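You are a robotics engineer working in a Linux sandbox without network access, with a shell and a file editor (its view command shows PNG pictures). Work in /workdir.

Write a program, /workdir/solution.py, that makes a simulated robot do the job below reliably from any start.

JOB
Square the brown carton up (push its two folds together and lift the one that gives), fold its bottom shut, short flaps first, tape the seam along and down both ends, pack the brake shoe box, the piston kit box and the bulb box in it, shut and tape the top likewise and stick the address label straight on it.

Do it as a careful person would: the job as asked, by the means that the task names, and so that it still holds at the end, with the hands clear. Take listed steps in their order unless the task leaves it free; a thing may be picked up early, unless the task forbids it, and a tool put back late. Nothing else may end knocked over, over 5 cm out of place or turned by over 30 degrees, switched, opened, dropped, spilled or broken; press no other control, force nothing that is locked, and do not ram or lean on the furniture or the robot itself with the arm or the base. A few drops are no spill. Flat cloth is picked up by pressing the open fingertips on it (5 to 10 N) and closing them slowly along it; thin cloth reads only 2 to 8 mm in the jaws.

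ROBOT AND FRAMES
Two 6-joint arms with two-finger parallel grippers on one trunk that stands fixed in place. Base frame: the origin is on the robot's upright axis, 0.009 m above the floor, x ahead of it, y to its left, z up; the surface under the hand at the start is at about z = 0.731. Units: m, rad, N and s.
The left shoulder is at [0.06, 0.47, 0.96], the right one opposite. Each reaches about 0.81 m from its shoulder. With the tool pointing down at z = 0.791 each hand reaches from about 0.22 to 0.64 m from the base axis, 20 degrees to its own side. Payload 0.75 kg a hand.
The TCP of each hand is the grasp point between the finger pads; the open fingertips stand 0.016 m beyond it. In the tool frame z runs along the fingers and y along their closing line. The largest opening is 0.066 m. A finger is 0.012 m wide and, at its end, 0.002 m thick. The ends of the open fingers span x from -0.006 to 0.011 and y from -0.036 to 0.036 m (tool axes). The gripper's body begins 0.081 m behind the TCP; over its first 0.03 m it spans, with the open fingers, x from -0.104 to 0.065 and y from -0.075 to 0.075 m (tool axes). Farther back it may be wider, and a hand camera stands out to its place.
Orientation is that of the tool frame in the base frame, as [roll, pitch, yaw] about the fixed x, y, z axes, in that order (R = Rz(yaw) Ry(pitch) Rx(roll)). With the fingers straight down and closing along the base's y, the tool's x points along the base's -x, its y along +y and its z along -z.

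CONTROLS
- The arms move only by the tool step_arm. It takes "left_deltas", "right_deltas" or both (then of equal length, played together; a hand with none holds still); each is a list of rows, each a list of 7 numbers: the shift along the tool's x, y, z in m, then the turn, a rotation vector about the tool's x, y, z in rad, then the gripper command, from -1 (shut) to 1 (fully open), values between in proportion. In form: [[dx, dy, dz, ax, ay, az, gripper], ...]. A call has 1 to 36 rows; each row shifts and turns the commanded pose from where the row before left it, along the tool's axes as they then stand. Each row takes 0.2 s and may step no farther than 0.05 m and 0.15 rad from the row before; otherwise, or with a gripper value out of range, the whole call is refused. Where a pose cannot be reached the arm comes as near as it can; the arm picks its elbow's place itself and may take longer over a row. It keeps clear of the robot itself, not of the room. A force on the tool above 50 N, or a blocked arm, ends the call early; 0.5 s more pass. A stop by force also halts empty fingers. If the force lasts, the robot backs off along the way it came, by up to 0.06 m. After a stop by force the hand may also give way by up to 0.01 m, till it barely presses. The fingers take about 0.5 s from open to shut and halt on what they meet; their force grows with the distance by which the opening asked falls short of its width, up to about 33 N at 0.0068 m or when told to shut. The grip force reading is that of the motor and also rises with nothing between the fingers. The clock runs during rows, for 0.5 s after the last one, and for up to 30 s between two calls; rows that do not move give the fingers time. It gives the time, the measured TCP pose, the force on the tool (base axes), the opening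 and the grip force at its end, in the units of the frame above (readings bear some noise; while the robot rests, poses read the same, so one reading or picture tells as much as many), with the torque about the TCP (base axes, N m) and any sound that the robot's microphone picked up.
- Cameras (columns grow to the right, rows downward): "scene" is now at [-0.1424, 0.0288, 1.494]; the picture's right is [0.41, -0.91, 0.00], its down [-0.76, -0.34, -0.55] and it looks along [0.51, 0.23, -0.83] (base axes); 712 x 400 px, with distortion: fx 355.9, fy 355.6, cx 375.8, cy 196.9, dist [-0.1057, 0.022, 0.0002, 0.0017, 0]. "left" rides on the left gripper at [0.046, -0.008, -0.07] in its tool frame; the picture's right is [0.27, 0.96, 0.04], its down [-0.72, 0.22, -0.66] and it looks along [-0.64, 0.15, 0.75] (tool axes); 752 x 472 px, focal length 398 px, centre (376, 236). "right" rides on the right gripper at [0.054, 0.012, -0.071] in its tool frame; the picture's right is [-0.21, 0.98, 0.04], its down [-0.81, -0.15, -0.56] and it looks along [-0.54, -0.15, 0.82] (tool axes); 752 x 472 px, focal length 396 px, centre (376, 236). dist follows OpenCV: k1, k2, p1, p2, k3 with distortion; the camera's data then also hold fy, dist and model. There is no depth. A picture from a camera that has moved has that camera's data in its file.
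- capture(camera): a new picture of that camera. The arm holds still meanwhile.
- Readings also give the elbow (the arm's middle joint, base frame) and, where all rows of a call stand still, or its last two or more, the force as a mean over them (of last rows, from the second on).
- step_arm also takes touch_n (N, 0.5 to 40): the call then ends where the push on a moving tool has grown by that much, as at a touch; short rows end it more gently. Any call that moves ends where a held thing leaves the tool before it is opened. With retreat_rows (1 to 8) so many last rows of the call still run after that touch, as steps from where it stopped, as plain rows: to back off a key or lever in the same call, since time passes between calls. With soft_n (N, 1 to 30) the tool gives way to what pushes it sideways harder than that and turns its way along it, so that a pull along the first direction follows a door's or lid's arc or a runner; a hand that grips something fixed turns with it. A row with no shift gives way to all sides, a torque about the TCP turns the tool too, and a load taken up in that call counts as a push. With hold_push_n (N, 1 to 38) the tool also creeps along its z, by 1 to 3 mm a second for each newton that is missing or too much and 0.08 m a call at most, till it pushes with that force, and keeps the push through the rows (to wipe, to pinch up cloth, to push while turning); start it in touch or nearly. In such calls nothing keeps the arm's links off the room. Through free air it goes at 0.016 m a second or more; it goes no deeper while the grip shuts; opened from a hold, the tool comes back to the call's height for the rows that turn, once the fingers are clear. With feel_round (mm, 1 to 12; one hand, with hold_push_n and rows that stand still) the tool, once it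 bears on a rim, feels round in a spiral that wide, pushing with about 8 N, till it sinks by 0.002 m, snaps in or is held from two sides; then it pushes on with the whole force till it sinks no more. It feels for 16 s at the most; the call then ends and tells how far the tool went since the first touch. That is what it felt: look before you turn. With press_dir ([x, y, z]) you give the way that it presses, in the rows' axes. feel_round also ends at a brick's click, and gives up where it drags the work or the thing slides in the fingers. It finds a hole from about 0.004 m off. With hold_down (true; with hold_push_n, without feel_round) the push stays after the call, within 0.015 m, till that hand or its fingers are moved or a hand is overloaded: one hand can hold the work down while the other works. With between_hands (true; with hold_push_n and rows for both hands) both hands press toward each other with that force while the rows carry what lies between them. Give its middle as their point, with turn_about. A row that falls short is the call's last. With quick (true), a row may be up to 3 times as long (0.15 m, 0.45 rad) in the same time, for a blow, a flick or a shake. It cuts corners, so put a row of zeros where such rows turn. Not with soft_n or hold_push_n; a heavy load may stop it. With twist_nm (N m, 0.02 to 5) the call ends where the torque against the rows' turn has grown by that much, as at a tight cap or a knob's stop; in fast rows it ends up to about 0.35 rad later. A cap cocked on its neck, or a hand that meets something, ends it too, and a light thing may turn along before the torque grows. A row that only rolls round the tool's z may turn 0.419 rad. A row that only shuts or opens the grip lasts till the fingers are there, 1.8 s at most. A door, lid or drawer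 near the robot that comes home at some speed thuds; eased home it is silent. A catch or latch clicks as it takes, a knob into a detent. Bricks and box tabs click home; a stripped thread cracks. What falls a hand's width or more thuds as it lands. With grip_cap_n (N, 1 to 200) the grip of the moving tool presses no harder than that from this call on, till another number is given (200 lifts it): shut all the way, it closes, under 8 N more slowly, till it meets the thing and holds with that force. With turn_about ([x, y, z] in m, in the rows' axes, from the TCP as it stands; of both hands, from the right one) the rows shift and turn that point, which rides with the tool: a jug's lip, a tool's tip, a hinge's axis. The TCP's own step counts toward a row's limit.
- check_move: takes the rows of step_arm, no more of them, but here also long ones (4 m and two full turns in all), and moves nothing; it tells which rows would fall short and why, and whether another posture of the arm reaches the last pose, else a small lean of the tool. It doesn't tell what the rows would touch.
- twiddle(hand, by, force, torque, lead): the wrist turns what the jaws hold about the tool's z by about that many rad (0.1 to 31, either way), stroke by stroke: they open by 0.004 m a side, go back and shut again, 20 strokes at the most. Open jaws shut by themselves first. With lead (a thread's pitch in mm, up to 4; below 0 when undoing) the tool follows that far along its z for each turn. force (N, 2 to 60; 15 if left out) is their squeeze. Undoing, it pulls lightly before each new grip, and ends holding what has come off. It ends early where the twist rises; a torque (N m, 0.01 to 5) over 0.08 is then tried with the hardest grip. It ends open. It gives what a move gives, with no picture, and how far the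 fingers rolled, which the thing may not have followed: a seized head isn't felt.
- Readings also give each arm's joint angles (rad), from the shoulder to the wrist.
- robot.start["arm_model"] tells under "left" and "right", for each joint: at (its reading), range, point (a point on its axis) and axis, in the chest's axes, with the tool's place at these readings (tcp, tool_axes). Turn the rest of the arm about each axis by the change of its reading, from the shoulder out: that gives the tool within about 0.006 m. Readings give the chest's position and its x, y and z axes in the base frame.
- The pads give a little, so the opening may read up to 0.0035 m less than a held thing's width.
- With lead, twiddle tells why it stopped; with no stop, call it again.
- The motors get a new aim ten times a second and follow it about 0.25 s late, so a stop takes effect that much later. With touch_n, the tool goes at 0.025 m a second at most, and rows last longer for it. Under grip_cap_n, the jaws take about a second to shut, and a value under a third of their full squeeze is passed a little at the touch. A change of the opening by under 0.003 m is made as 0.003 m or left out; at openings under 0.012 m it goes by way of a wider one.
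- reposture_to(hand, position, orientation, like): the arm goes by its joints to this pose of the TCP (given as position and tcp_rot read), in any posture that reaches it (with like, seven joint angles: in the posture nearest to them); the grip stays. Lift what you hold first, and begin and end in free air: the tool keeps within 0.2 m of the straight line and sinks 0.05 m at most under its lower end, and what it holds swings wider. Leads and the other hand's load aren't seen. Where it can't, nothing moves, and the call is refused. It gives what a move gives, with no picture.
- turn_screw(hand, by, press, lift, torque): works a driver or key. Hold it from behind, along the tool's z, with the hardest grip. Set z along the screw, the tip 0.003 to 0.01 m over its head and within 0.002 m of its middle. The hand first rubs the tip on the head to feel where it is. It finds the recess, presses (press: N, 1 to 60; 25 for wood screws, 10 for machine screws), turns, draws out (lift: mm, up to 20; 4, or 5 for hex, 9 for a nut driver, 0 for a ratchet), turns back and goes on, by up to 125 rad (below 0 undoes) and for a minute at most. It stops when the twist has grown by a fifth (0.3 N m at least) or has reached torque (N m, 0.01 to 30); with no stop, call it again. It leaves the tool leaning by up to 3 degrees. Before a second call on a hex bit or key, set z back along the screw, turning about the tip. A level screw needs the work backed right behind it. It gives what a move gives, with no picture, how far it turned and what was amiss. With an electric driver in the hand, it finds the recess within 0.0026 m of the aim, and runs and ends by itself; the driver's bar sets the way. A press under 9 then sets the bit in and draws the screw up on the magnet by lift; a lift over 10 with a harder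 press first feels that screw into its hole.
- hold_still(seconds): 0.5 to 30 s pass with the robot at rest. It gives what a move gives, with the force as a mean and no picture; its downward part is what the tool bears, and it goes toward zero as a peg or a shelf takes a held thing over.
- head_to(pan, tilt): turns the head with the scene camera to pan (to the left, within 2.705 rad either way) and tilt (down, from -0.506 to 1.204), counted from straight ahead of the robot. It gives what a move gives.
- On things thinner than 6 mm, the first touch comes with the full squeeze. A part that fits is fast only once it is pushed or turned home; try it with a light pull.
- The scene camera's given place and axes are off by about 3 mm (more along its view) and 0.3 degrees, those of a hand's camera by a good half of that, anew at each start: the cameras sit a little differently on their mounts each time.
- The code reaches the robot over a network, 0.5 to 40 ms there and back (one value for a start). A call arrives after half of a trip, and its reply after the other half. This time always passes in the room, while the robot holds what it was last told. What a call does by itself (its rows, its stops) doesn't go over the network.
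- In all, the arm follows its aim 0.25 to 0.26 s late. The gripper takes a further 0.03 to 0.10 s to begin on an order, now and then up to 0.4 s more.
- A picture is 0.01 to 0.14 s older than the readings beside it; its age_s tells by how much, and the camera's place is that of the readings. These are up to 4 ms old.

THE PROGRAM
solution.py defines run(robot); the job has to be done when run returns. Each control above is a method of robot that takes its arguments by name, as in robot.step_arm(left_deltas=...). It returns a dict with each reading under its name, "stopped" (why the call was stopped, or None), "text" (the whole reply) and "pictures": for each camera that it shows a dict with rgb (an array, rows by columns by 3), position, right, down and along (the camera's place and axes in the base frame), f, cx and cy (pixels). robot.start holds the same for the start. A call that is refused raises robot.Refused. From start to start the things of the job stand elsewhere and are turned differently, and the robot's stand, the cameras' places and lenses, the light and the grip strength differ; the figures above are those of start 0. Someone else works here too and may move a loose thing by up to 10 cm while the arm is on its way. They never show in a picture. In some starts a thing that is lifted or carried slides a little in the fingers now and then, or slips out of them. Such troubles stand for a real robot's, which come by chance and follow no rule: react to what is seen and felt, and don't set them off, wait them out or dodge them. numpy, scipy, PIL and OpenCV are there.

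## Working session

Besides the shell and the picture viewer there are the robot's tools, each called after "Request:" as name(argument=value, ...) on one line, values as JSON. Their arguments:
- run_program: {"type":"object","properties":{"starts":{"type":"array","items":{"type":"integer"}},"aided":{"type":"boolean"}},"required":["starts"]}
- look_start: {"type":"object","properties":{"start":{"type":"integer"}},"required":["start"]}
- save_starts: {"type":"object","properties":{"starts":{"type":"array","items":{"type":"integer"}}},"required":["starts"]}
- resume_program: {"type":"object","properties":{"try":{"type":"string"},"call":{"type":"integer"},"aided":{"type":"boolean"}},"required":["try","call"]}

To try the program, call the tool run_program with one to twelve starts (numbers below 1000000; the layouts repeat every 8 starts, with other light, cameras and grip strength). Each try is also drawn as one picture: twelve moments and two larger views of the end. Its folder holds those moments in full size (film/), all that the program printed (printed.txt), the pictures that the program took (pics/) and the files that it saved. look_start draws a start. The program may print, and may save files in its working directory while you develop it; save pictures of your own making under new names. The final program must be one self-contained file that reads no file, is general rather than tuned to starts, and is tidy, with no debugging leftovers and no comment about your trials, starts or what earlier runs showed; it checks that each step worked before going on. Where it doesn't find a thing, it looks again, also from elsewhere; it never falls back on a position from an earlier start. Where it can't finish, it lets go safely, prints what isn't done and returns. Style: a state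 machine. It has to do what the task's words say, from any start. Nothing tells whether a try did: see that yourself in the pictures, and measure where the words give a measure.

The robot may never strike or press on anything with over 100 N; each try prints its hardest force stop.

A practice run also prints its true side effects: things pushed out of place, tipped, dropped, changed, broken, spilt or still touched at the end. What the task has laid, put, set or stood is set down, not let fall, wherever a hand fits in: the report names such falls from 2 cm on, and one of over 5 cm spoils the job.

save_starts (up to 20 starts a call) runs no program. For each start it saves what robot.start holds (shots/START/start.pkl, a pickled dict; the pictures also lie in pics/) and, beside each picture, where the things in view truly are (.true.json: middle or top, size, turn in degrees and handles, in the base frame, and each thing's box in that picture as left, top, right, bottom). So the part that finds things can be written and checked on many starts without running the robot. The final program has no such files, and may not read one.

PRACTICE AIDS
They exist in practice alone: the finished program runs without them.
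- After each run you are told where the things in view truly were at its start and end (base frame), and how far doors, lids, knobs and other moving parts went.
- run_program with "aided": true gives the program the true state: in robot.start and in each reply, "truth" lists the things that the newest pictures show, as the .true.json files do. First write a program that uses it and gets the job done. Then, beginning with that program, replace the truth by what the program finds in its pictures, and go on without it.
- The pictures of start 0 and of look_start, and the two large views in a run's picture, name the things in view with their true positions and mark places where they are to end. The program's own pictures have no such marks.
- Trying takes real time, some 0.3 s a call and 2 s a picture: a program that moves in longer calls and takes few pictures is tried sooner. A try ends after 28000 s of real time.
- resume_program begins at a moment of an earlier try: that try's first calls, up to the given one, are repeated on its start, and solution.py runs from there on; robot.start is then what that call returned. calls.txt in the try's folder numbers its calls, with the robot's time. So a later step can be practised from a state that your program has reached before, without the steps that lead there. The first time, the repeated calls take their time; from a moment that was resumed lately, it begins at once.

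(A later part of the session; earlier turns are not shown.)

```bash
cd /workdir && ls && ./LS 132 | head -60
```

```text
L
LB
LD
LG
LL
LR
LS
LT
__pycache__
ed.py
exp
mk
mk2
old
p
pics
runs
shots
solution.py
src
start0
t
132_start51: == 47 done call 655 t=1344
206:  STOP 487 stopped in row 3 (right hand): the arm was blocked; the commanded pose is now the measured one
207:  [110] TROUBLE stopped in row 3 (right hand): the arm was blocked; the commanded pose is now the measured one | rip
132_start52: == 46 done call 590 t=1173
124:  [73] TROUBLE the bulb box has moved |
132_start56: == 59 done call 772 t=1540
207:  note 485 ["right hand out of reach, approached as far as the arm can: row 11 (row 11: the arm would meet the robot's body; short by 0.004 m and 0.017 rad)"]
208:  note 487 ["right hand out of reach, approached as far as the arm can: row 1 (row 1: the arm would meet the robot's body; short by 0.01 m and 0.017 rad)"]
209:  note 489 ["right hand out of reach, approached as far as the arm can: row 1 (row 1: the arm would meet the robot's body; short by 0.017 m and 0.035 rad)"]
210:  note 491 ["right hand out of reach, approached as far as the arm can: row 1 (row 1: the arm would meet the robot's body; short by 0.015 m and 0.017 rad)"]
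220:  [113] TROUBLE the tape does not run along the whole seam and down both ends |
248:  note 590 ["right hand out of reach, approached as far as the arm can: row 12 (row 12: the arm would meet the robot's body; short by 0.011 m and 0.035 rad)"]
249:  note 592 ["right hand out of reach, approached as far as the arm can: row 1 (row 1: the arm would meet the robot's body; short by 0.024 m and 0.07 rad)"]
250:  note 594 ["right hand out of reach, approached as far as the arm can: row 1 (row 1: the arm would meet the robot's body; short by 0.008 m and 0.017 rad)"]
260:  [130] TROUBLE the tape does not run along the whole seam and down both ends |
288:  note 694 ["right hand out of reach, approached as far as the arm can: row 11 (row 11: the arm would meet the robot's body; short by 0.009 m and 0.035 rad)"]
132_start57: == 43 done call 575 t=1192
132_start58: == 46 done call 595 t=1187
154:  STOP 353 stopped in row 8 (left hand): the held thing left the tool; the commanded pose is now the measured one
155:  [85] TROUBLE stopped in row 8 (left hand): the held thing left the tool; the commanded pose is now the measured one |
132_start59: == 44 done call 585 t=1185
107:  [66] TROUBLE the brake shoe box has moved |
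132_start60: == 43 done call 567 t=1159
132_start61: == 43 done call 574 t=1179
132_start62: == 43 done call 567 t=1168
132_start63: == 52 done call 663 t=1349
13:  [23] TROUBLE the fingers have slipped off a fold |
217:  [108] TROUBLE the roller has caught on the carton r(507,-201,1059) lag(-5,7,0) F(4,-4,-12) w17 |
```

```bash
cd /workdir && cat p/d_job.py
```

```text
# ---------------------------------------------------------------- the job

PARK = {hand: Pose(vec(0.33, -0.35 * SIDE[hand], 1.12), axes(-Z, -X)) for hand in HANDS}
VIEWPOINTS = ((0, 55, 0, 0.36), (-35, 55, 10, 0.3), (-30, 65, 80, 0.3), (0, 75, 130, 0.3), (20, 60, 60, 0.22), (35, 55, -10, 0.3),
              (30, 65, -80, 0.3), (0, 75, -130, 0.3), (-20, 60, -60, 0.22))
STAND_PLACE = ((0.395, 0.021), (-0.115, 0.03), (rad(-59), 0.05))
FOLDING_DRIFT = vec(0.002, -0.005, 0, rad(3))
WORK_PLACE = ((0.4, 0.018), (-0.12, 0.03), (rad(-59), 0.03))
REST_PLACE = ((0.38, 0.05), (-0.08, 0.08), (rad(-75), 0.2))
PACK_PLACE = ((0.35, 0.05), (-0.04, 0.06), (rad(-90), 0.17))
FOLD_SPANS = ((0, 0.053), (0.01, 0.036), (-0.01, 0.036), (0.018, 0.02), (-0.018, 0.02))
SHIFTING = (0, 13, 13, 0.033), (0, 13, 13, 0)
GUN_ALOFT, GUN_HANGING = rad([0, 0, 70, 0, 110]), rad([4, 8, 65, 90, 12, -100])
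CREASED = (48, 87, 40, 87)
SQUEEZE, CROSSING, MOST_DROOP_DEG, ROLLER_DRIFT = 13, 0.23, 50, 0.005
GUN_SPARE = 0.088  # with less reach to spare, the shoulder cannot lift the tape gun
STEPS = ('square the carton up', 'shut and tape the bottom', 'pack the boxes', 'shut and tape the top', 'stick the label on')
SHUTTING = ('true_up', 'fold_short', 'fold_far', 'fold_near', 'hold_flaps', 'take_gun', 'right_gun', 'tape', 'check_tape')
PACKING = ('pick_box', 'free_box', 'fetch_box', 'place_box')
STEP_BACK = {**dict.fromkeys(SHUTTING, 'check_place'), 'square': 'check_square', 'lift_gun': 'check_tape', 'put_gun': 'check_tape',
             **dict.fromkeys(PACKING, 'check_box'), 'lay_label': 'find_label', 'check_label': 'find_label'}


def clamp(middle, yaw, roll_deg, dips_deg, clearance, gap=0.043):
    """Both hands' fingertips on the end walls; they hold only while the dips stay under about 16 degrees."""
    along = level(yaw)
    up, poses = turn(along, rad(roll_deg)) @ Z, {}
    for hand, dip in zip(HANDS, rad(dips_deg)):
        inward = -SIDE[hand] * along
        spot = middle - inward * (LENGTH / 2 + CARD + clearance + 0.006 * abs(sin(dip)))
        poses[hand] = fingertips(spot, axes(inward * cos(dip) - up * sin(dip), -up), gap)
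    return poses


def pinch(carton, hand, side, angle_deg, gap=None):
    """The hand at its own end of a long flap that stands at that angle."""
    flap = carton.flap(side, rad(angle_deg))
    inward = -SIDE[hand] * carton.R[:, 0]
    R = axes(inward * cos(rad(22)) - flap.R[:, 2] * sin(rad(22)), -flap.R[:, 2])
    return fingertips(flap.at(0, 0, 0.048) - inward * (LENGTH / 2 - 0.022), R, gap)


def on_edge(flap, R):
    """The shut hand with the back of its lower finger on a flap's edge."""
    return Pose(flap.at(0, -CARD / 2, FLAP) + R @ vec(0.007, 0.0065 * np.sign(R[2, 1]), -0.003), R, 0)


def on_near_flap(carton, angle_deg, off=0.0):
    R = axes(dipped(carton.R[:, 1], 45 + angle_deg / 7), -carton.R[:, 0])
    return fingertips(carton.flap(NEAR, rad(angle_deg)).at(0.026, -CARD / 2 - off, 0.056), R, 0)


def on_far_flap(carton, angle_deg, off=0.0, gap=0.0, lean_deg=14):
    """The left hand's far finger on the far flap; as the jaws open, the other one passes over the seam."""
    u, flap = carton.R[:, 0], carton.flap(FAR, rad(angle_deg))
    return fingertips(flap.at(0.05, -CARD / 2 - off, 0.049), turn(u, rad(-lean_deg)) @ axes(dipped(u, 62), -Z), gap, x=0.009, y=gap / 2 + 0.001)


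def gun_grip(gun, gap=None, hold=GUN_PICK):
    """The right hand on the handle, a little askew if the wrist could not turn far enough otherwise."""
    grip = Pose(gun.p, gun.R) @ hold
    return roomiest('right', [Pose(grip.p, turn(Z, skew) @ grip.R, gap) for skew in rad([0, 4, -4, 8, -8])], [])


def gun_raised(gun, share, hold):
    """The way up from the table: an arc about the gun's head, which may stay down as it swivels in the jaws, then straight on."""
    angle, arm = min(1.6 * share ** 2, rad(MOST_DROOP_DEG)), GUN_ROLLER[0] - GUN_PIVOT[0]
    return gun_grip(gun, None, hold).moved(arm * (gun.R[:, 0] * (1 - cos(angle)) + Z * (sin(angle) + 1.6 * share ** 2 - angle)))


def gun_at(lid, along, height, lean_deg):
    """The gun's pose for a place of the roller, leaning the way it travels. At steep leans it also tilts, to keep the wrist off the deck."""
    lid = lid @ nudge(vec(0, 0, 0, -rad(np.interp(lean_deg, [50, 70], [0, 6])), 0, 0), -Z * 0.035)
    R = lid.R @ turn(Y, -rad(lean_deg)) @ np.column_stack([-Z, X, -Y])
    return Pose(lid.at(along, 0, height) - R @ GUN_ROLLER, R)


def gun_beside(carton, droop, off=0.0, up=0.0):
    """The right hand with the gun's side against the carton's right end, if the gun droops by that share of the most it can."""
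    wall = Pose(carton.at(LENGTH / 2 + CARD + GUN_THICKNESS / 2 + off, -0.04, 0), turn(Z, rad(84)) @ carton.R)
    return gun_at(wall, 0, up, 10) @ swivel(-rad(MOST_DROOP_DEG + 15) * droop) @ GUN_GRIP


def steepest_lean(lid, height):
    """The farther the handle leans at the left end, the less the roller's push pries the jaws open."""
    def margin(lean_deg):
        pose = gun_at(lid, -LENGTH / 2 - CARD - ROLLER_RADIUS, height, lean_deg) @ GUN_GRIP
        return min(0.005, room('right', pose, []), spare_reach('right', pose) - GUN_SPARE)
    return max(range(86, 58, -2), key=margin)


def steady(lid, up):
    """The left hand on the lid's far corner, out of the gun's way."""
    away = lid.R @ level(rad(124))
    return fingertips(lid.at(-0.085, 0.06, up), axes(dipped(-away, 55), np.cross(Z, away)), 0)


def on_label(lid, along, up=0.0):
    return fingertips(lid.at(along, 0, up), axes(dipped(-lid.R[:, 0], 64), -Z), 0.04, x=0.009)


def viewing(hand, target, aside_deg, dip_deg, roll_deg, away):
    """The hand pose from which its camera sees a target above the fingers."""
    sight = dipped(level(heading(target - SHOULDER[hand]) + SIDE[hand] * rad(aside_deg)), dip_deg)
    R = turn(sight, SIDE[hand] * rad(roll_deg)) @ axes(sight, -Z) @ turn(Y, rad(28))
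    return Pose(target - sight * away - R @ vec(0.05, 0, -0.07), R, WIDE)


def box_grip(box, way, lean_deg, from_end, bite, dip_deg):
    """The left hand across a box, dipped along it one way or the other and leaning toward the robot."""
    (length, width, height), along = box.size, box.R[:, 0] * way * np.sign(box.R[:, 0] @ level(rad(-80)))
    lean = rad(lean_deg) * np.sign(np.cross(Z, along) @ (box.p - SHOULDER['left']))
    jut = (bite + width / 2 * abs(sin(lean))) * np.tan(lean)
    top = Pose(box.p + along * (length / 2 - from_end) + Z * height, turn(along, lean))
    gap = width * cos(lean) + abs(jut) + 0.016
    return top @ fingertips(-Z * bite - np.cross(Z, along) * jut / 2, axes(dipped(along, dip_deg), -along), min(gap, WIDE), x=0)


def best_box_grip(box, blocks):
    """The room for the first grip that has enough, its manner, and whether the box can be packed with it."""
    packing = [(way, lean, *box.hold) for lean in range(0, 7 if box.size[1] > 0.048 else 13, 2) for way in (1, -1)]
    by_end = [(way, lean, box.size[0] - 0.022, 0.013, dip) for lean in range(0, 29, 2) for dip in (65, 80, 55, 45) for way in (1, -1)]
    grips = {manner: box_grip(box, *manner) for manner in packing + by_end}
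    margins = {manner: min(0.001, room('left', grip, blocks), spare_reach('left', grip.back(0.1)) - 0.006) for manner, grip in grips.items()}
    manner = max(margins, key=margins.get)
    return margins[manner], manner, manner in packing


def behind_box(box, way, across, aside_deg, dip_deg):
    """The shut left hand at the end from which it pushes a box one way or the other."""
    (length, width, height), outward = box.size, level(heading(box.p - SHOULDER['left']) + rad(aside_deg))
    return fingertips(box.at(-way * (length / 2 + 0.018), across * width, height - 0.014), axes(dipped(outward, dip_deg), -outward), 0)


def box_slot(carton, slot, box, height):
    """The left hand with a box at a height over its place: slots 1 and -1 are at the carton's ends, 0 between them."""
    w, (from_end, bite, dip_deg) = carton.R[:, 1], box.hold
    lean, aside, across = mix((rad(12), -0.03, 0.012), (rad(18) * slot, 0.059 * slot, 0.069 - from_end), np.interp(height, [0.075, CROSSING], [1, 0]))
    spot = carton.at(aside, across, 0.009 - HEIGHT / 2 + height + box.size[2] - bite + abs(sin(lean)) * box.size[1] / 2)
    return fingertips(spot, turn(w, -lean) @ axes(dipped(w, dip_deg), -w), x=0)


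class Job:
    """A state machine: each state is a method that does one step, checks it and names the next state."""

    def __init__(self, robot):
        self.arms = Arms(robot)
        self.eyes = Eyes(robot, self.arms)
        self.state = 'survey'
        self.upright = False
        self.table = self.carton = self.gun = self.label = None
        self.boxes, self.other_stances, self.fold_height = [], [], 0.0028
        self.gun_place = self.taken_at = self.set_at = None
        self.failed, self.troubles, self.box_tries, self.steps_done = None, Counter(), Counter(), 0

    def run(self):
        while self.state != 'done':
            checkpoint(self)  #D
            try:
                self.state = getattr(self, self.state)()
            except (Trouble, self.arms.robot.Refused) as trouble:
                print(f'{self.state}: {trouble}')
                note(f'TROUBLE {trouble}')  #D
                self.troubles[self.state] += 1
                self.failed = self.failed if self.state == 'recover' else self.state
                self.state = 'recover' if self.troubles['recover'] < 4 else 'give_up'
        checkpoint(self)  #D

    def recover(self):
        """Frees and parks the hands, and goes back far enough to try the failed step again."""
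        arms, clear = self.arms, PARK['left'].p[2] - 0.08
        has_gun = arms.gap['right'] == 0 and arms.width('right') > 0.015
        if self.failed in ('fold_far', 'fold_near'):
            arms.jaws('left', 0.03)
        if has_gun and self.failed in ('tape', 'lift_gun') and self.held_gun().R[1, 2] < -0.95:
            self.lift_gun()
        for hand, laden in (('right', has_gun), ('left', self.taken_at)):
            arms.withdraw(hand, 0 if laden else 0.04, clear + 0.08 * bool(laden))
            if not laden:
                arms.swing(**{hand: arms.aim[hand] * (0.3, 1, 1, 1, 1, 1)})
        if has_gun:
            self.put_gun()
        arms.swing(**PARK)
        if self.failed not in ('lay_label', 'rub_label', 'check_label'):
            self.let_go()
        return STEP_BACK.get(self.failed, self.failed) if self.troubles[self.failed] < 5 else 'give_up'

    def let_go(self):
        """Puts what the left hand holds back where it was taken, and opens the hand."""
        arms, grip, self.taken_at = self.arms, self.taken_at, None
        if grip and arms.gap['left'] == 0 and (arms.width('left') > 0.02 or not self.boxes):
            grip = replace(grip, gap=None)
            arms.swing(left=grip.back(0.05).moved(Z * 0.06))
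            arms.line(0.008, left=grip)
            arms.jaws('left', arms.width('left') + 0.014)
            arms.line(left=grip.back(0.09))
            arms.swing(left=PARK['left'])
        arms.jaws('left', WIDE)

    def give_up(self):
        with suppress(Trouble, self.arms.robot.Refused):
            self.let_go()
        print('Not done: ' + '; '.join(STEPS[self.steps_done:]))
        return 'done'

    def look(self):
        self.carton = self.eyes.follow(self.carton, *self.other_stances)
        return self.carton

    def inspect(self, hand, thing, away=0.24):
        """Looks at a thing closely with a hand's camera."""
        poses = [viewing(hand, thing.p, 0, dip_deg, 0, away) for dip_deg in (70, 60, 50, 40, 33)]
        self.arms.swing(**{hand: roomiest(hand, poses, self.blocks() + self.carton.blocks(), 0.02)})
        return self.eyes.follow(thing, camera=hand)

    def rests_on(self, hand, pose):
        miss = self.arms.pose(hand).p - pose.p
        return abs(miss[2]) < 0.006 and norm(miss) < 0.02

    def held_gun(self):
        """The gun in the right hand, in the frame of the carton's lid."""
        return self.carton.lid().inverse() @ self.arms.pose('right') @ GUN_GRIP.inverse()

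    def label_lies(self, within, within_deg):
        lid, view = self.look().lid(), self.eyes.view()
        label, share = refine(view, search(view, LaidLabel(lid.p, lid.R), range(-9, 10, 3), 0.04))
        log('  laid', I_(1000 * (label.p - lid.p)), deg(heading(lid.R.T @ label.R[:, 0])), share)  #D
        return share > label.likeness and label.near(lid, within, within_deg)

    def blocks(self, but=None):
        return [block for thing in (self.gun, self.label, *self.boxes) if thing is not but for block in thing.blocks()]

    def slide_room(self, box, goal):
        """The least room for a box on its straight way to a goal."""
        blocks = self.blocks(but=box) + self.carton.blocks()
        way = {s: box.solids()[0] + (goal.p - box.p) * s for s in (0.2, 0.4, 0.6, 0.8, 1)}
        margins = [min(distance(hull, block), distance(block, hull)) + 0.008 * (1 - s) for s, hull in way.items() for block in blocks]
        return min(*margins, (goal.p - self.table.p) @ self.table.R[:, 0] - 0.05)

    def survey(self):
        arms, eyes = self.arms, self.eyes
        eyes.face(attempt=self.troubles['survey'])
        for hand in HANDS:
            arms.take_up(hand)
        arms.swing(**PARK)
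        views = [eyes.view()]
        carton = eyes.find_carton(views[0])
        for hand in HANDS:
            for viewpoint in VIEWPOINTS:
                pose = viewing(hand, carton.at(SIDE[hand] * 0.06, 0, 0), *viewpoint)
                if spare_reach(hand, pose) > 0.02 and joint_room(best_posture(hand, [pose])) > 0.1:
                    arms.swing(**{hand: pose})
                    views.append(eyes.view(hand))
            arms.swing(**{hand: PARK[hand]})
        views.append(eyes.view())
        self.carton, shares = eyes.calibrate(views, carton)
        log('shares', I_(np.array(shares) * 100))  #D
        require(min(shares[0], shares[-1], np.median(shares)) > 0.55, 'the pictures of the flat carton do not agree')
        eyes.face()
        self.table, self.gun, self.label, self.boxes = eyes.find_rest(self.carton)
        return 'square'

    def square(self):
        """Pushes the folds together, lifts the right one and takes it well past upright, since the card springs back."""
        arms, carton, blocks = self.arms, self.look(), self.blocks()
        u, foot = carton.R[:, 0], carton.wall(NEAR).at(0, -CARD / 2, 0)
        start = 2.7 if carton.shape[0] < rad(10) else deg(carton.shape[0])
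        sliding = max(28, start), 78

        def at_fold(hand, along, height, tilt_deg, aside, gap):
            outward = SIDE[hand] * u
            spot = foot + outward * LENGTH / 2 + u * along + np.cross(Z, u) * aside + Z * height
            return fingertips(spot, axes(dipped(-outward, 90 - tilt_deg), outward), gap, x=-0.004)

        spans = {hand: max(FOLD_SPANS, key=lambda span: min(0.003, room(hand, at_fold(hand, along, 0.008, 22, *span), blocks)))
                 for hand, along in zip(HANDS, (-0.005, WIDTH + 0.005))}
< truncated lines 277-617 >
...(key[0], 0, key[1]))[feel], -0.013, 0.013)

        def first_lean(height):
            """As steep as leaves the tape roll clear of the table."""
            return np.interp(lid.p[2] + height - self.table.p[2], [0.064, 0.125], [-59, -87])

        def aside():
            return roller_aside(self.eyes.view('left'), lid.at(now[0], 0, now[1]), w)

        arms.swing(right=[gun_at(lid, *key) @ GUN_GRIP for key in (now[:3], (end, -0.04, -70), (0, 0, 10), (-end, -0.04, 60))])
        miss = aside()
        require(miss is not None and abs(miss) < 0.033, 'the tape gun does not hang straight in the jaws')
        askew = miss - np.clip(miss, -0.008, 0.008)
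        bias[1] = ROLLER_DRIFT - 0.7 * miss - 0.3 * askew
        roll(end + 0.02, -0.041, first_lean(-0.041), 0, 0, step=0.015)
        width = arms.width('right')
        for height in (-0.043, -0.04, -0.026, -0.012, -0.003):
            hang = np.clip(20 * (arms.width('right') - width - 0.0003), 0, 0.025)  # a weak grip is pried open, which lowers the roller
            roll(end - hang / 10, height + hang, first_lean(height) - deg(hang / 0.2), -5, 0, rest=3, feel=0)
            bias[1] += askew / 8
        roll(end + 0.004, top + 0.02, -45, 0, 0)
        bias[0] /= 2
        for along, over in ((0.101, 0.02), (0.086, 0.008)):
            roll(along + 0.002, top + over, 5, 0, 0)
            bias[1] -= 0.7 * (aside() or 0)
            roll(along, top, 5, 0, -6, rest=3, feel=2)
        for along in (0.075, 0.05):
            bias[1] -= 0.7 * (aside() or 0)
            roll(along, top, 5, 0, -8, feel=2)
        bias[1] -= 0.7 * (aside() or 0)
        arms.line(0.01, left=arms.pose('left').moved(Z * 0.04 - u * 0.01))
        arms.swing(left=steady(lid, 0.03))
        arms.line(0.005, left=arms.pressing('left', steady(lid, 0), -Z * 16))
        note('hold')  #D
        for along in (0, -0.06, -0.103):
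            bias[1] += ROLLER_DRIFT / 3
            roll(along, top, 8, 0, -9, feel=2)
        note('try')  #D
        roll(-0.107, top + 0.002, 20, 0, 0)
        bias[:] = bias[2], bias[1], 0.3 * bias[2]
        roll(-end - 0.011, top, 50, 0, -1)
        arms.line(0.005, left=arms.pressing('left', steady(lid, 0), -Z * 20))
        roll(-end - 0.011, -0.013, steepest_lean(lid, -0.013), 0, 0)
        for height in (-0.013, -0.016, -0.031, -0.05):
            roll(-end, height, steepest_lean(lid, height), 5.5, 0, rest=3, feel=0)
        note('end', 'scene', now[2])  #D
        roll(-end, -0.05, 30, 3, 0, rest=3)
        return 'lift_gun'

    def lift_gun(self):
        """Takes the gun off the carton from wherever its roller is, and then the left hand."""
        arms, lid, gun = self.arms, self.carton.lid(), self.held_gun()
        along, _, height = gun.at(*GUN_ROLLER)
        keys = [(along, height, deg(np.arcsin(gun.R[0, 0]))), (1.22 * along, height + 0.004, -200 * along), (1.35 * along, 0.06, -120 * along), (0.1, 0.1, 0)]
        for a, b in zip(keys, keys[1:]):
            arms.sweep(lambda s: {'right': gun_at(lid, *mix(a, b, s)) @ GUN_GRIP}, 12)
        arms.line(0.01, left=arms.pose('left').moved(Z * 0.05))
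        return 'put_gun'

    def put_gun(self):
        """Between its two uses the gun lies a little aside if it is in the way; in the end it is back in its place."""
        arms, span = self.arms, np.vstack(self.gun_place.blocks())[:, 1]
        aside = np.clip(span.max() + 0.35, 0, max(0.04, span.min() + 0.49))
        self.gun = self.gun_place if self.upright else self.gun_place.varied(vec(0, -aside, 0, 0))
        arms.swing(left=PARK['left'])
        self.swing_gun(gun_raised(self.gun, 1, GUN_GRIP))
        arms.sweep(lambda s: {'right': gun_raised(self.gun, 1 - s, GUN_GRIP)}, 22, rest=2)
        arms.jaws('right', 0.034)
        arms.line(right=gun_grip(self.gun).back(0.2))
        arms.swing(right=PARK['right'])
        return 'check_tape'

    def check_tape(self):
        arms, lid = self.arms, self.look().lid()
        on_top = tape_runs(self.eyes.view(), lid.at(-0.102, 0, 0), lid.at(0.102, 0, 0), lid.R[:, 1])
        edges = {hand: lid.at(SIDE[hand] * (LENGTH / 2 + CARD), 0, 0) for hand in HANDS}
        arms.swing(**{hand: viewing(hand, edges[hand] - Z * 0.03, aside_deg, 38, 0, 0.22) for hand, aside_deg in zip(HANDS, (0, 50))})
        on_ends = [tape_runs(self.eyes.view(hand), edge - Z * 0.01, edge - Z * 0.032, lid.R[:, 1]) for hand, edge in edges.items()]
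        arms.swing(**PARK)
        require(on_top and all(on_ends), 'the tape does not run along the whole seam and down both ends')
        self.steps_done += 1
        return 'take_label' if self.upright else 'tip_over'

    def tip_over(self):
        self.carry(REST_PLACE, (75, 12, 12, 0.015), (-15, 12, 12, 0.03),
                   lambda carton: clamp(carton.at(0, -0.036, -0.026), heading(carton.R[:, 0]), 80, (12, 12), 0.01).items())
        return 'set_upright'

    def set_upright(self):
        def needs(carton):
            carton = replace(carton, R=carton.R * (1, -1, -1))
            return [('left', box_slot(carton, -1, self.boxes[0], height)) for height in (0.075, CROSSING)]

        self.carry(PACK_PLACE, (80, 12, 12, 0.036), (-10, 13, 13, 0.026), needs)
        self.carton = Carton(self.carton.p, self.carton.R * (1, -1, -1), vec(np.pi - self.carton.shape[0], 0, 0, 0, 0, np.pi / 2))
        self.upright = True
        return 'pick_box'

    def pick_box(self):
        """Takes the nearest box; one that cannot be taken as it must be held in the carton is first brought closer."""
        arms, carton = self.arms, self.carton
        self.boxes = sorted((self.eyes.follow(box, masks=carton.solids()) for box in self.boxes), key=lambda box: box.p[0])
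        box = self.boxes[0]
        margin, manner, packable = best_box_grip(box, self.blocks(but=box) + carton.blocks())
        log('room', margin, manner)  #D
        self.box_tries[box.name] += 1
        require(self.box_tries[box.name] < 9, f'the {box.name} cannot be taken')
        if margin < -0.002:
            return 'free_box'
        grip = box_grip(box, *manner)
        arms.swing(left=[grip.back(0.1) @ nudge(vec(0, 0, 0, 0, rad(11), 0), -Z * HAND), grip])
        box = self.boxes[0] = self.eyes.confirm(box, 'left', 0.02)
        grip = box_grip(box, *manner)
        arms.line(0.012, left=grip.back(0.035), rest=3)
        require(abs((self.eyes.confirm(box, 'left', 0.02).p - box.p) @ box.R[:, 1]) < 0.007, f'the {box.name} has moved')
        arms.line(0.01, left=grip, rest=2)
        note('around', None)  #D
        require(norm(arms.lag('left')) < 0.009, 'the fingers have come down on something')
        require(abs(arms.jaws('left', 0, 4) - box.size[1]) < 0.009, f'the jaws have missed the {box.name}')
        arms.jaws('left', 0, BOXES[box.name].squeeze)
        self.taken_at = grip
        note('grip', 'left')  #D
        if not packable:
            return 'fetch_box'
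        arms.line(0.008, left=arms.goal('left').back(0.03).moved(Z * 0.04))
        note('lifted', 'left')  #D
        return 'place_box'

    def free_box(self):
        """Pushes a box out along its length, since the jaws cannot get round it where it is."""
        arms, box = self.arms, self.boxes[0]
        blocks = self.blocks(but=box) + self.carton.blocks()

        def pushed(by):
            return box.varied(vec(*box.R[:, 0] * by, 0))

        goals = {by: min(self.slide_room(box, pushed(by)), best_box_grip(pushed(by), blocks)[0] + 0.004) for by in (0.05, -0.05, 0.08, -0.08, 0.12, -0.12)}

        def merit(by, *manner):
            start, end = (behind_box(pushed(shift), np.sign(by), *manner) for shift in (0, by))
            return goals[by] + min(0.008, room('left', start, blocks + box.blocks()), room('left', end, blocks))

        by, *manner = max(product(goals, (0, 0.3, -0.3), (0, 20, -20, 40, -40), (75, 60, 45, 35)), key=lambda option: merit(*option))
        log('free', by, manner, merit(by, *manner), goals)  #D
        start = behind_box(self.inspect('left', box, 0.2), np.sign(by), *manner)
        arms.swing(left=start.back(0.09))
        arms.line(0.01, left=start)
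        require(norm(arms.lag('left')) < 0.009, 'the fingers have come down on something')
        note('on', 'left')  #D
        arms.line(0.005, left=start.moved(box.R[:, 0] * (by + 0.01 * np.sign(by))))
        note('pushed', 'left')  #D
        arms.line(0.01, left=arms.goal('left').back(0.09))
        arms.swing(left=PARK['left'])
        self.boxes[0] = self.eyes.follow(pushed(by), masks=self.carton.solids())
        require(not self.boxes[0].near(box, 0.015, 15), f'the {box.name} has not come free')
        return 'pick_box'

    def fetch_box(self):
        """Slides the held box to the nearest free spot at which it can be taken for packing."""
        arms, box = self.arms, self.boxes[0]
        blocks = self.blocks(but=box) + self.carton.blocks()

        def merit(goal):
            return min(0.01, self.slide_room(box, goal), room('left', box_grip(goal, 1, 0, *box.hold), blocks)) - 0.01 * norm(goal.p - box.p)

        goal = max((box.varied(vec(x, y, 0, 0)) for x in np.arange(-0.24, 0.01, 0.03) for y in np.arange(-0.06, 0.13, 0.03)), key=merit)
        log('fetch', goal.p - box.p, merit(goal))  #D
        arms.line(0.008, left=arms.goal('left').moved(goal.p - box.p + Z * 0.002))
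        arms.jaws('left', WIDE)
        self.boxes[0], self.taken_at = goal, None
        arms.line(0.01, left=arms.goal('left').back(0.09))
        arms.swing(left=PARK['left'])
        return 'pick_box'

    def place_box(self):
        arms, carton, box = self.arms, self.look(), self.boxes[0]
        slot = (0, -1, 1)[len(self.boxes) - 1]
        outside = box_slot(carton, slot, box, CROSSING).moved(carton.R @ vec(-0.22, 0.05, 0))

        def move(a, b, count, rest=1):
            arms.sweep(lambda s: {'left': box_slot(carton, slot, box, a + (b - a) * s)}, count, rest)

        def check(most_lag):
            require(abs(arms.width('left') - box.size[1]) < 0.009, f'the {box.name} has slipped')
            require(norm(arms.lag('left')) < most_lag, f'the {box.name} has caught on something')
            self.eyes.confirm(carton)

        arms.swing(left=outside)
        arms.line(left=box_slot(carton, slot, box, CROSSING))
        check(0.014)
        note('over', 'left')  #D
        move(CROSSING, 0.04, 16)
        check(0.014)
        move(0.04, 0, 8, 3)
        check(0.022)
        note('down', 'left')  #D
        arms.jaws('left', arms.width('left') + 0.009)
        self.taken_at = None
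        move(0, CROSSING, 18)
        arms.line(left=outside)
        arms.swing(left=PARK['left'])
        return 'check_box'

    def check_box(self):
        if shows_inside(self.eyes.view(), self.look(), self.boxes[0]):
            del self.boxes[0]
        if self.boxes:
            return 'pick_box'
        self.steps_done = 3
        return 'shift'

    def shift(self):
        """Brings the carton to where both hands can fold and tape it."""
        self.carry(WORK_PLACE if self.upright else STAND_PLACE, *SHIFTING, self.work_needs)
        return self.next_fold()

    def next_fold(self):
        if min(self.carton.flap_deg(LEFT), self.carton.flap_deg(RIGHT)) < 45:
            return 'fold_short' if self.upright else 'true_up'
        return 'fold_far' if self.carton.flap_deg(NEAR) < 30 else 'hold_flaps'

    def check_place(self):
        """After a trouble in folding or taping: the flaps have sprung back, and the carton may have been moved."""
        self.carton = self.carton.sprung_back()
        return self.next_fold() if self.look().near(self.set_at, 0.025, 12) else 'shift'

    def take_label(self):
        arms, carton = self.arms, self.look()
        self.label = label = self.inspect('left', self.eyes.follow(self.label, masks=carton.solids()))
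        along = label.R[:, 0]
        grips = [fingertips(label.at(0.014 - LABEL_LENGTH / 2, 0, 0), axes(dipped(turn(Z, skew) @ along, 18), turn(Z, skew) @ label.R[:, 1] * way), 0.02, x=0)
                 for skew in rad([0, -12, -24]) for way in (1, -1)]
        grip = max(grips, key=lambda grip: min(0.01, *(room('left', grip.back(back), carton.blocks()) for back in (0, 0.06, 0.12))))
        arms.swing(left=[grip.back(0.06).moved(Z * 0.1), grip])
        arms.line(left=grip.back(0.04))
        note('before', 'left')  #D
        arms.line(0.006, left=grip)
        arms.jaws('left', 0)
        self.taken_at = grip = replace(grip, gap=0)
        arms.line(0.006, left=grip.back(0.085).moved(Z * 0.025))
        arms.line(0.01, left=grip.back(0.135).moved(Z * 0.1))
        note('pulled', 'left')  #D
        return 'lay_label'

    def lay_label(self):
        """Sets the label's drooping end on the lid and brings the pinched end down in an arc; it is pinned, since its glue holds on to the finger."""
        arms, lid = self.arms, self.look().lid()
        u, R = lid.R[:, 0], lid.R @ turn(Y, rad(4)) @ self.label.R.T @ self.taken_at.R

        def left(angle_deg, gap=0.0):
            return fingertips(lid.at(LABEL_LENGTH / 2 - 0.1 * cos(rad(angle_deg)), 0, 0.005 + 0.1 * sin(rad(angle_deg))), R, gap, x=0)

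        arms.swing(left=left(35).moved(Z * 0.04))
        self.eyes.confirm(self.carton)
        arms.line(0.01, left=left(35).moved(Z * 0.01))
        require(label_hangs(self.eyes.view(), lid), 'the label is not in the jaws')
        arms.sweep(lambda s: {'left': left(35 * (1 - s))}, 15)
        arms.swing(right=[on_label(lid, 0.03, 0.1), on_label(lid, -0.05)])
        arms.line(right=on_label(lid, 0.03, 0.012))
        arms.line(0.005, right=arms.pressing('right', on_label(lid, 0.03), -Z * 14), rest=2)
        arms.jaws('left', 0.008)
        arms.line(0.003, left=left(0, 0.008).moved(-u * 0.03 + Z * 0.004))
        arms.line(left=left(0, 0.008).moved(-u * 0.08 + Z * 0.08))
        arms.line(0.01, right=on_label(lid, 0.03, 0.1))
        arms.swing(**PARK)
        return 'rub_label'

    def rub_label(self):
        arms, lid = self.arms, self.look().lid()
        arms.swing(right=[on_label(lid, 0.03, 0.1), on_label(lid, -0.05)])
        for along in np.linspace(0.047, -0.047, 6):
            arms.line(right=on_label(lid, along, 0.014))
            arms.line(0.006, right=arms.pressing('right', on_label(lid, along), -Z * 10), rest=2)
            arms.line(0.01, right=on_label(lid, along, 0.016))
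        arms.line(right=on_label(lid, -0.047, 0.1))
        arms.swing(**PARK)
        return 'check_label'

    def check_label(self):
        require(self.label_lies(0.04, 8), 'the label does not lie straight on the lid')
        return 'done'

    def find_label(self):
        """After a trouble in laying it: the label is still on its feeder, on the lid or on the fingers."""
        if refine(self.eyes.view(), self.label)[1] > 0.8:
            self.taken_at = None
            return 'take_label'
        return 'rub_label' if self.label_lies(0.06, 15) else 'lay_label'


def run(robot):
    Job(robot).run()
```

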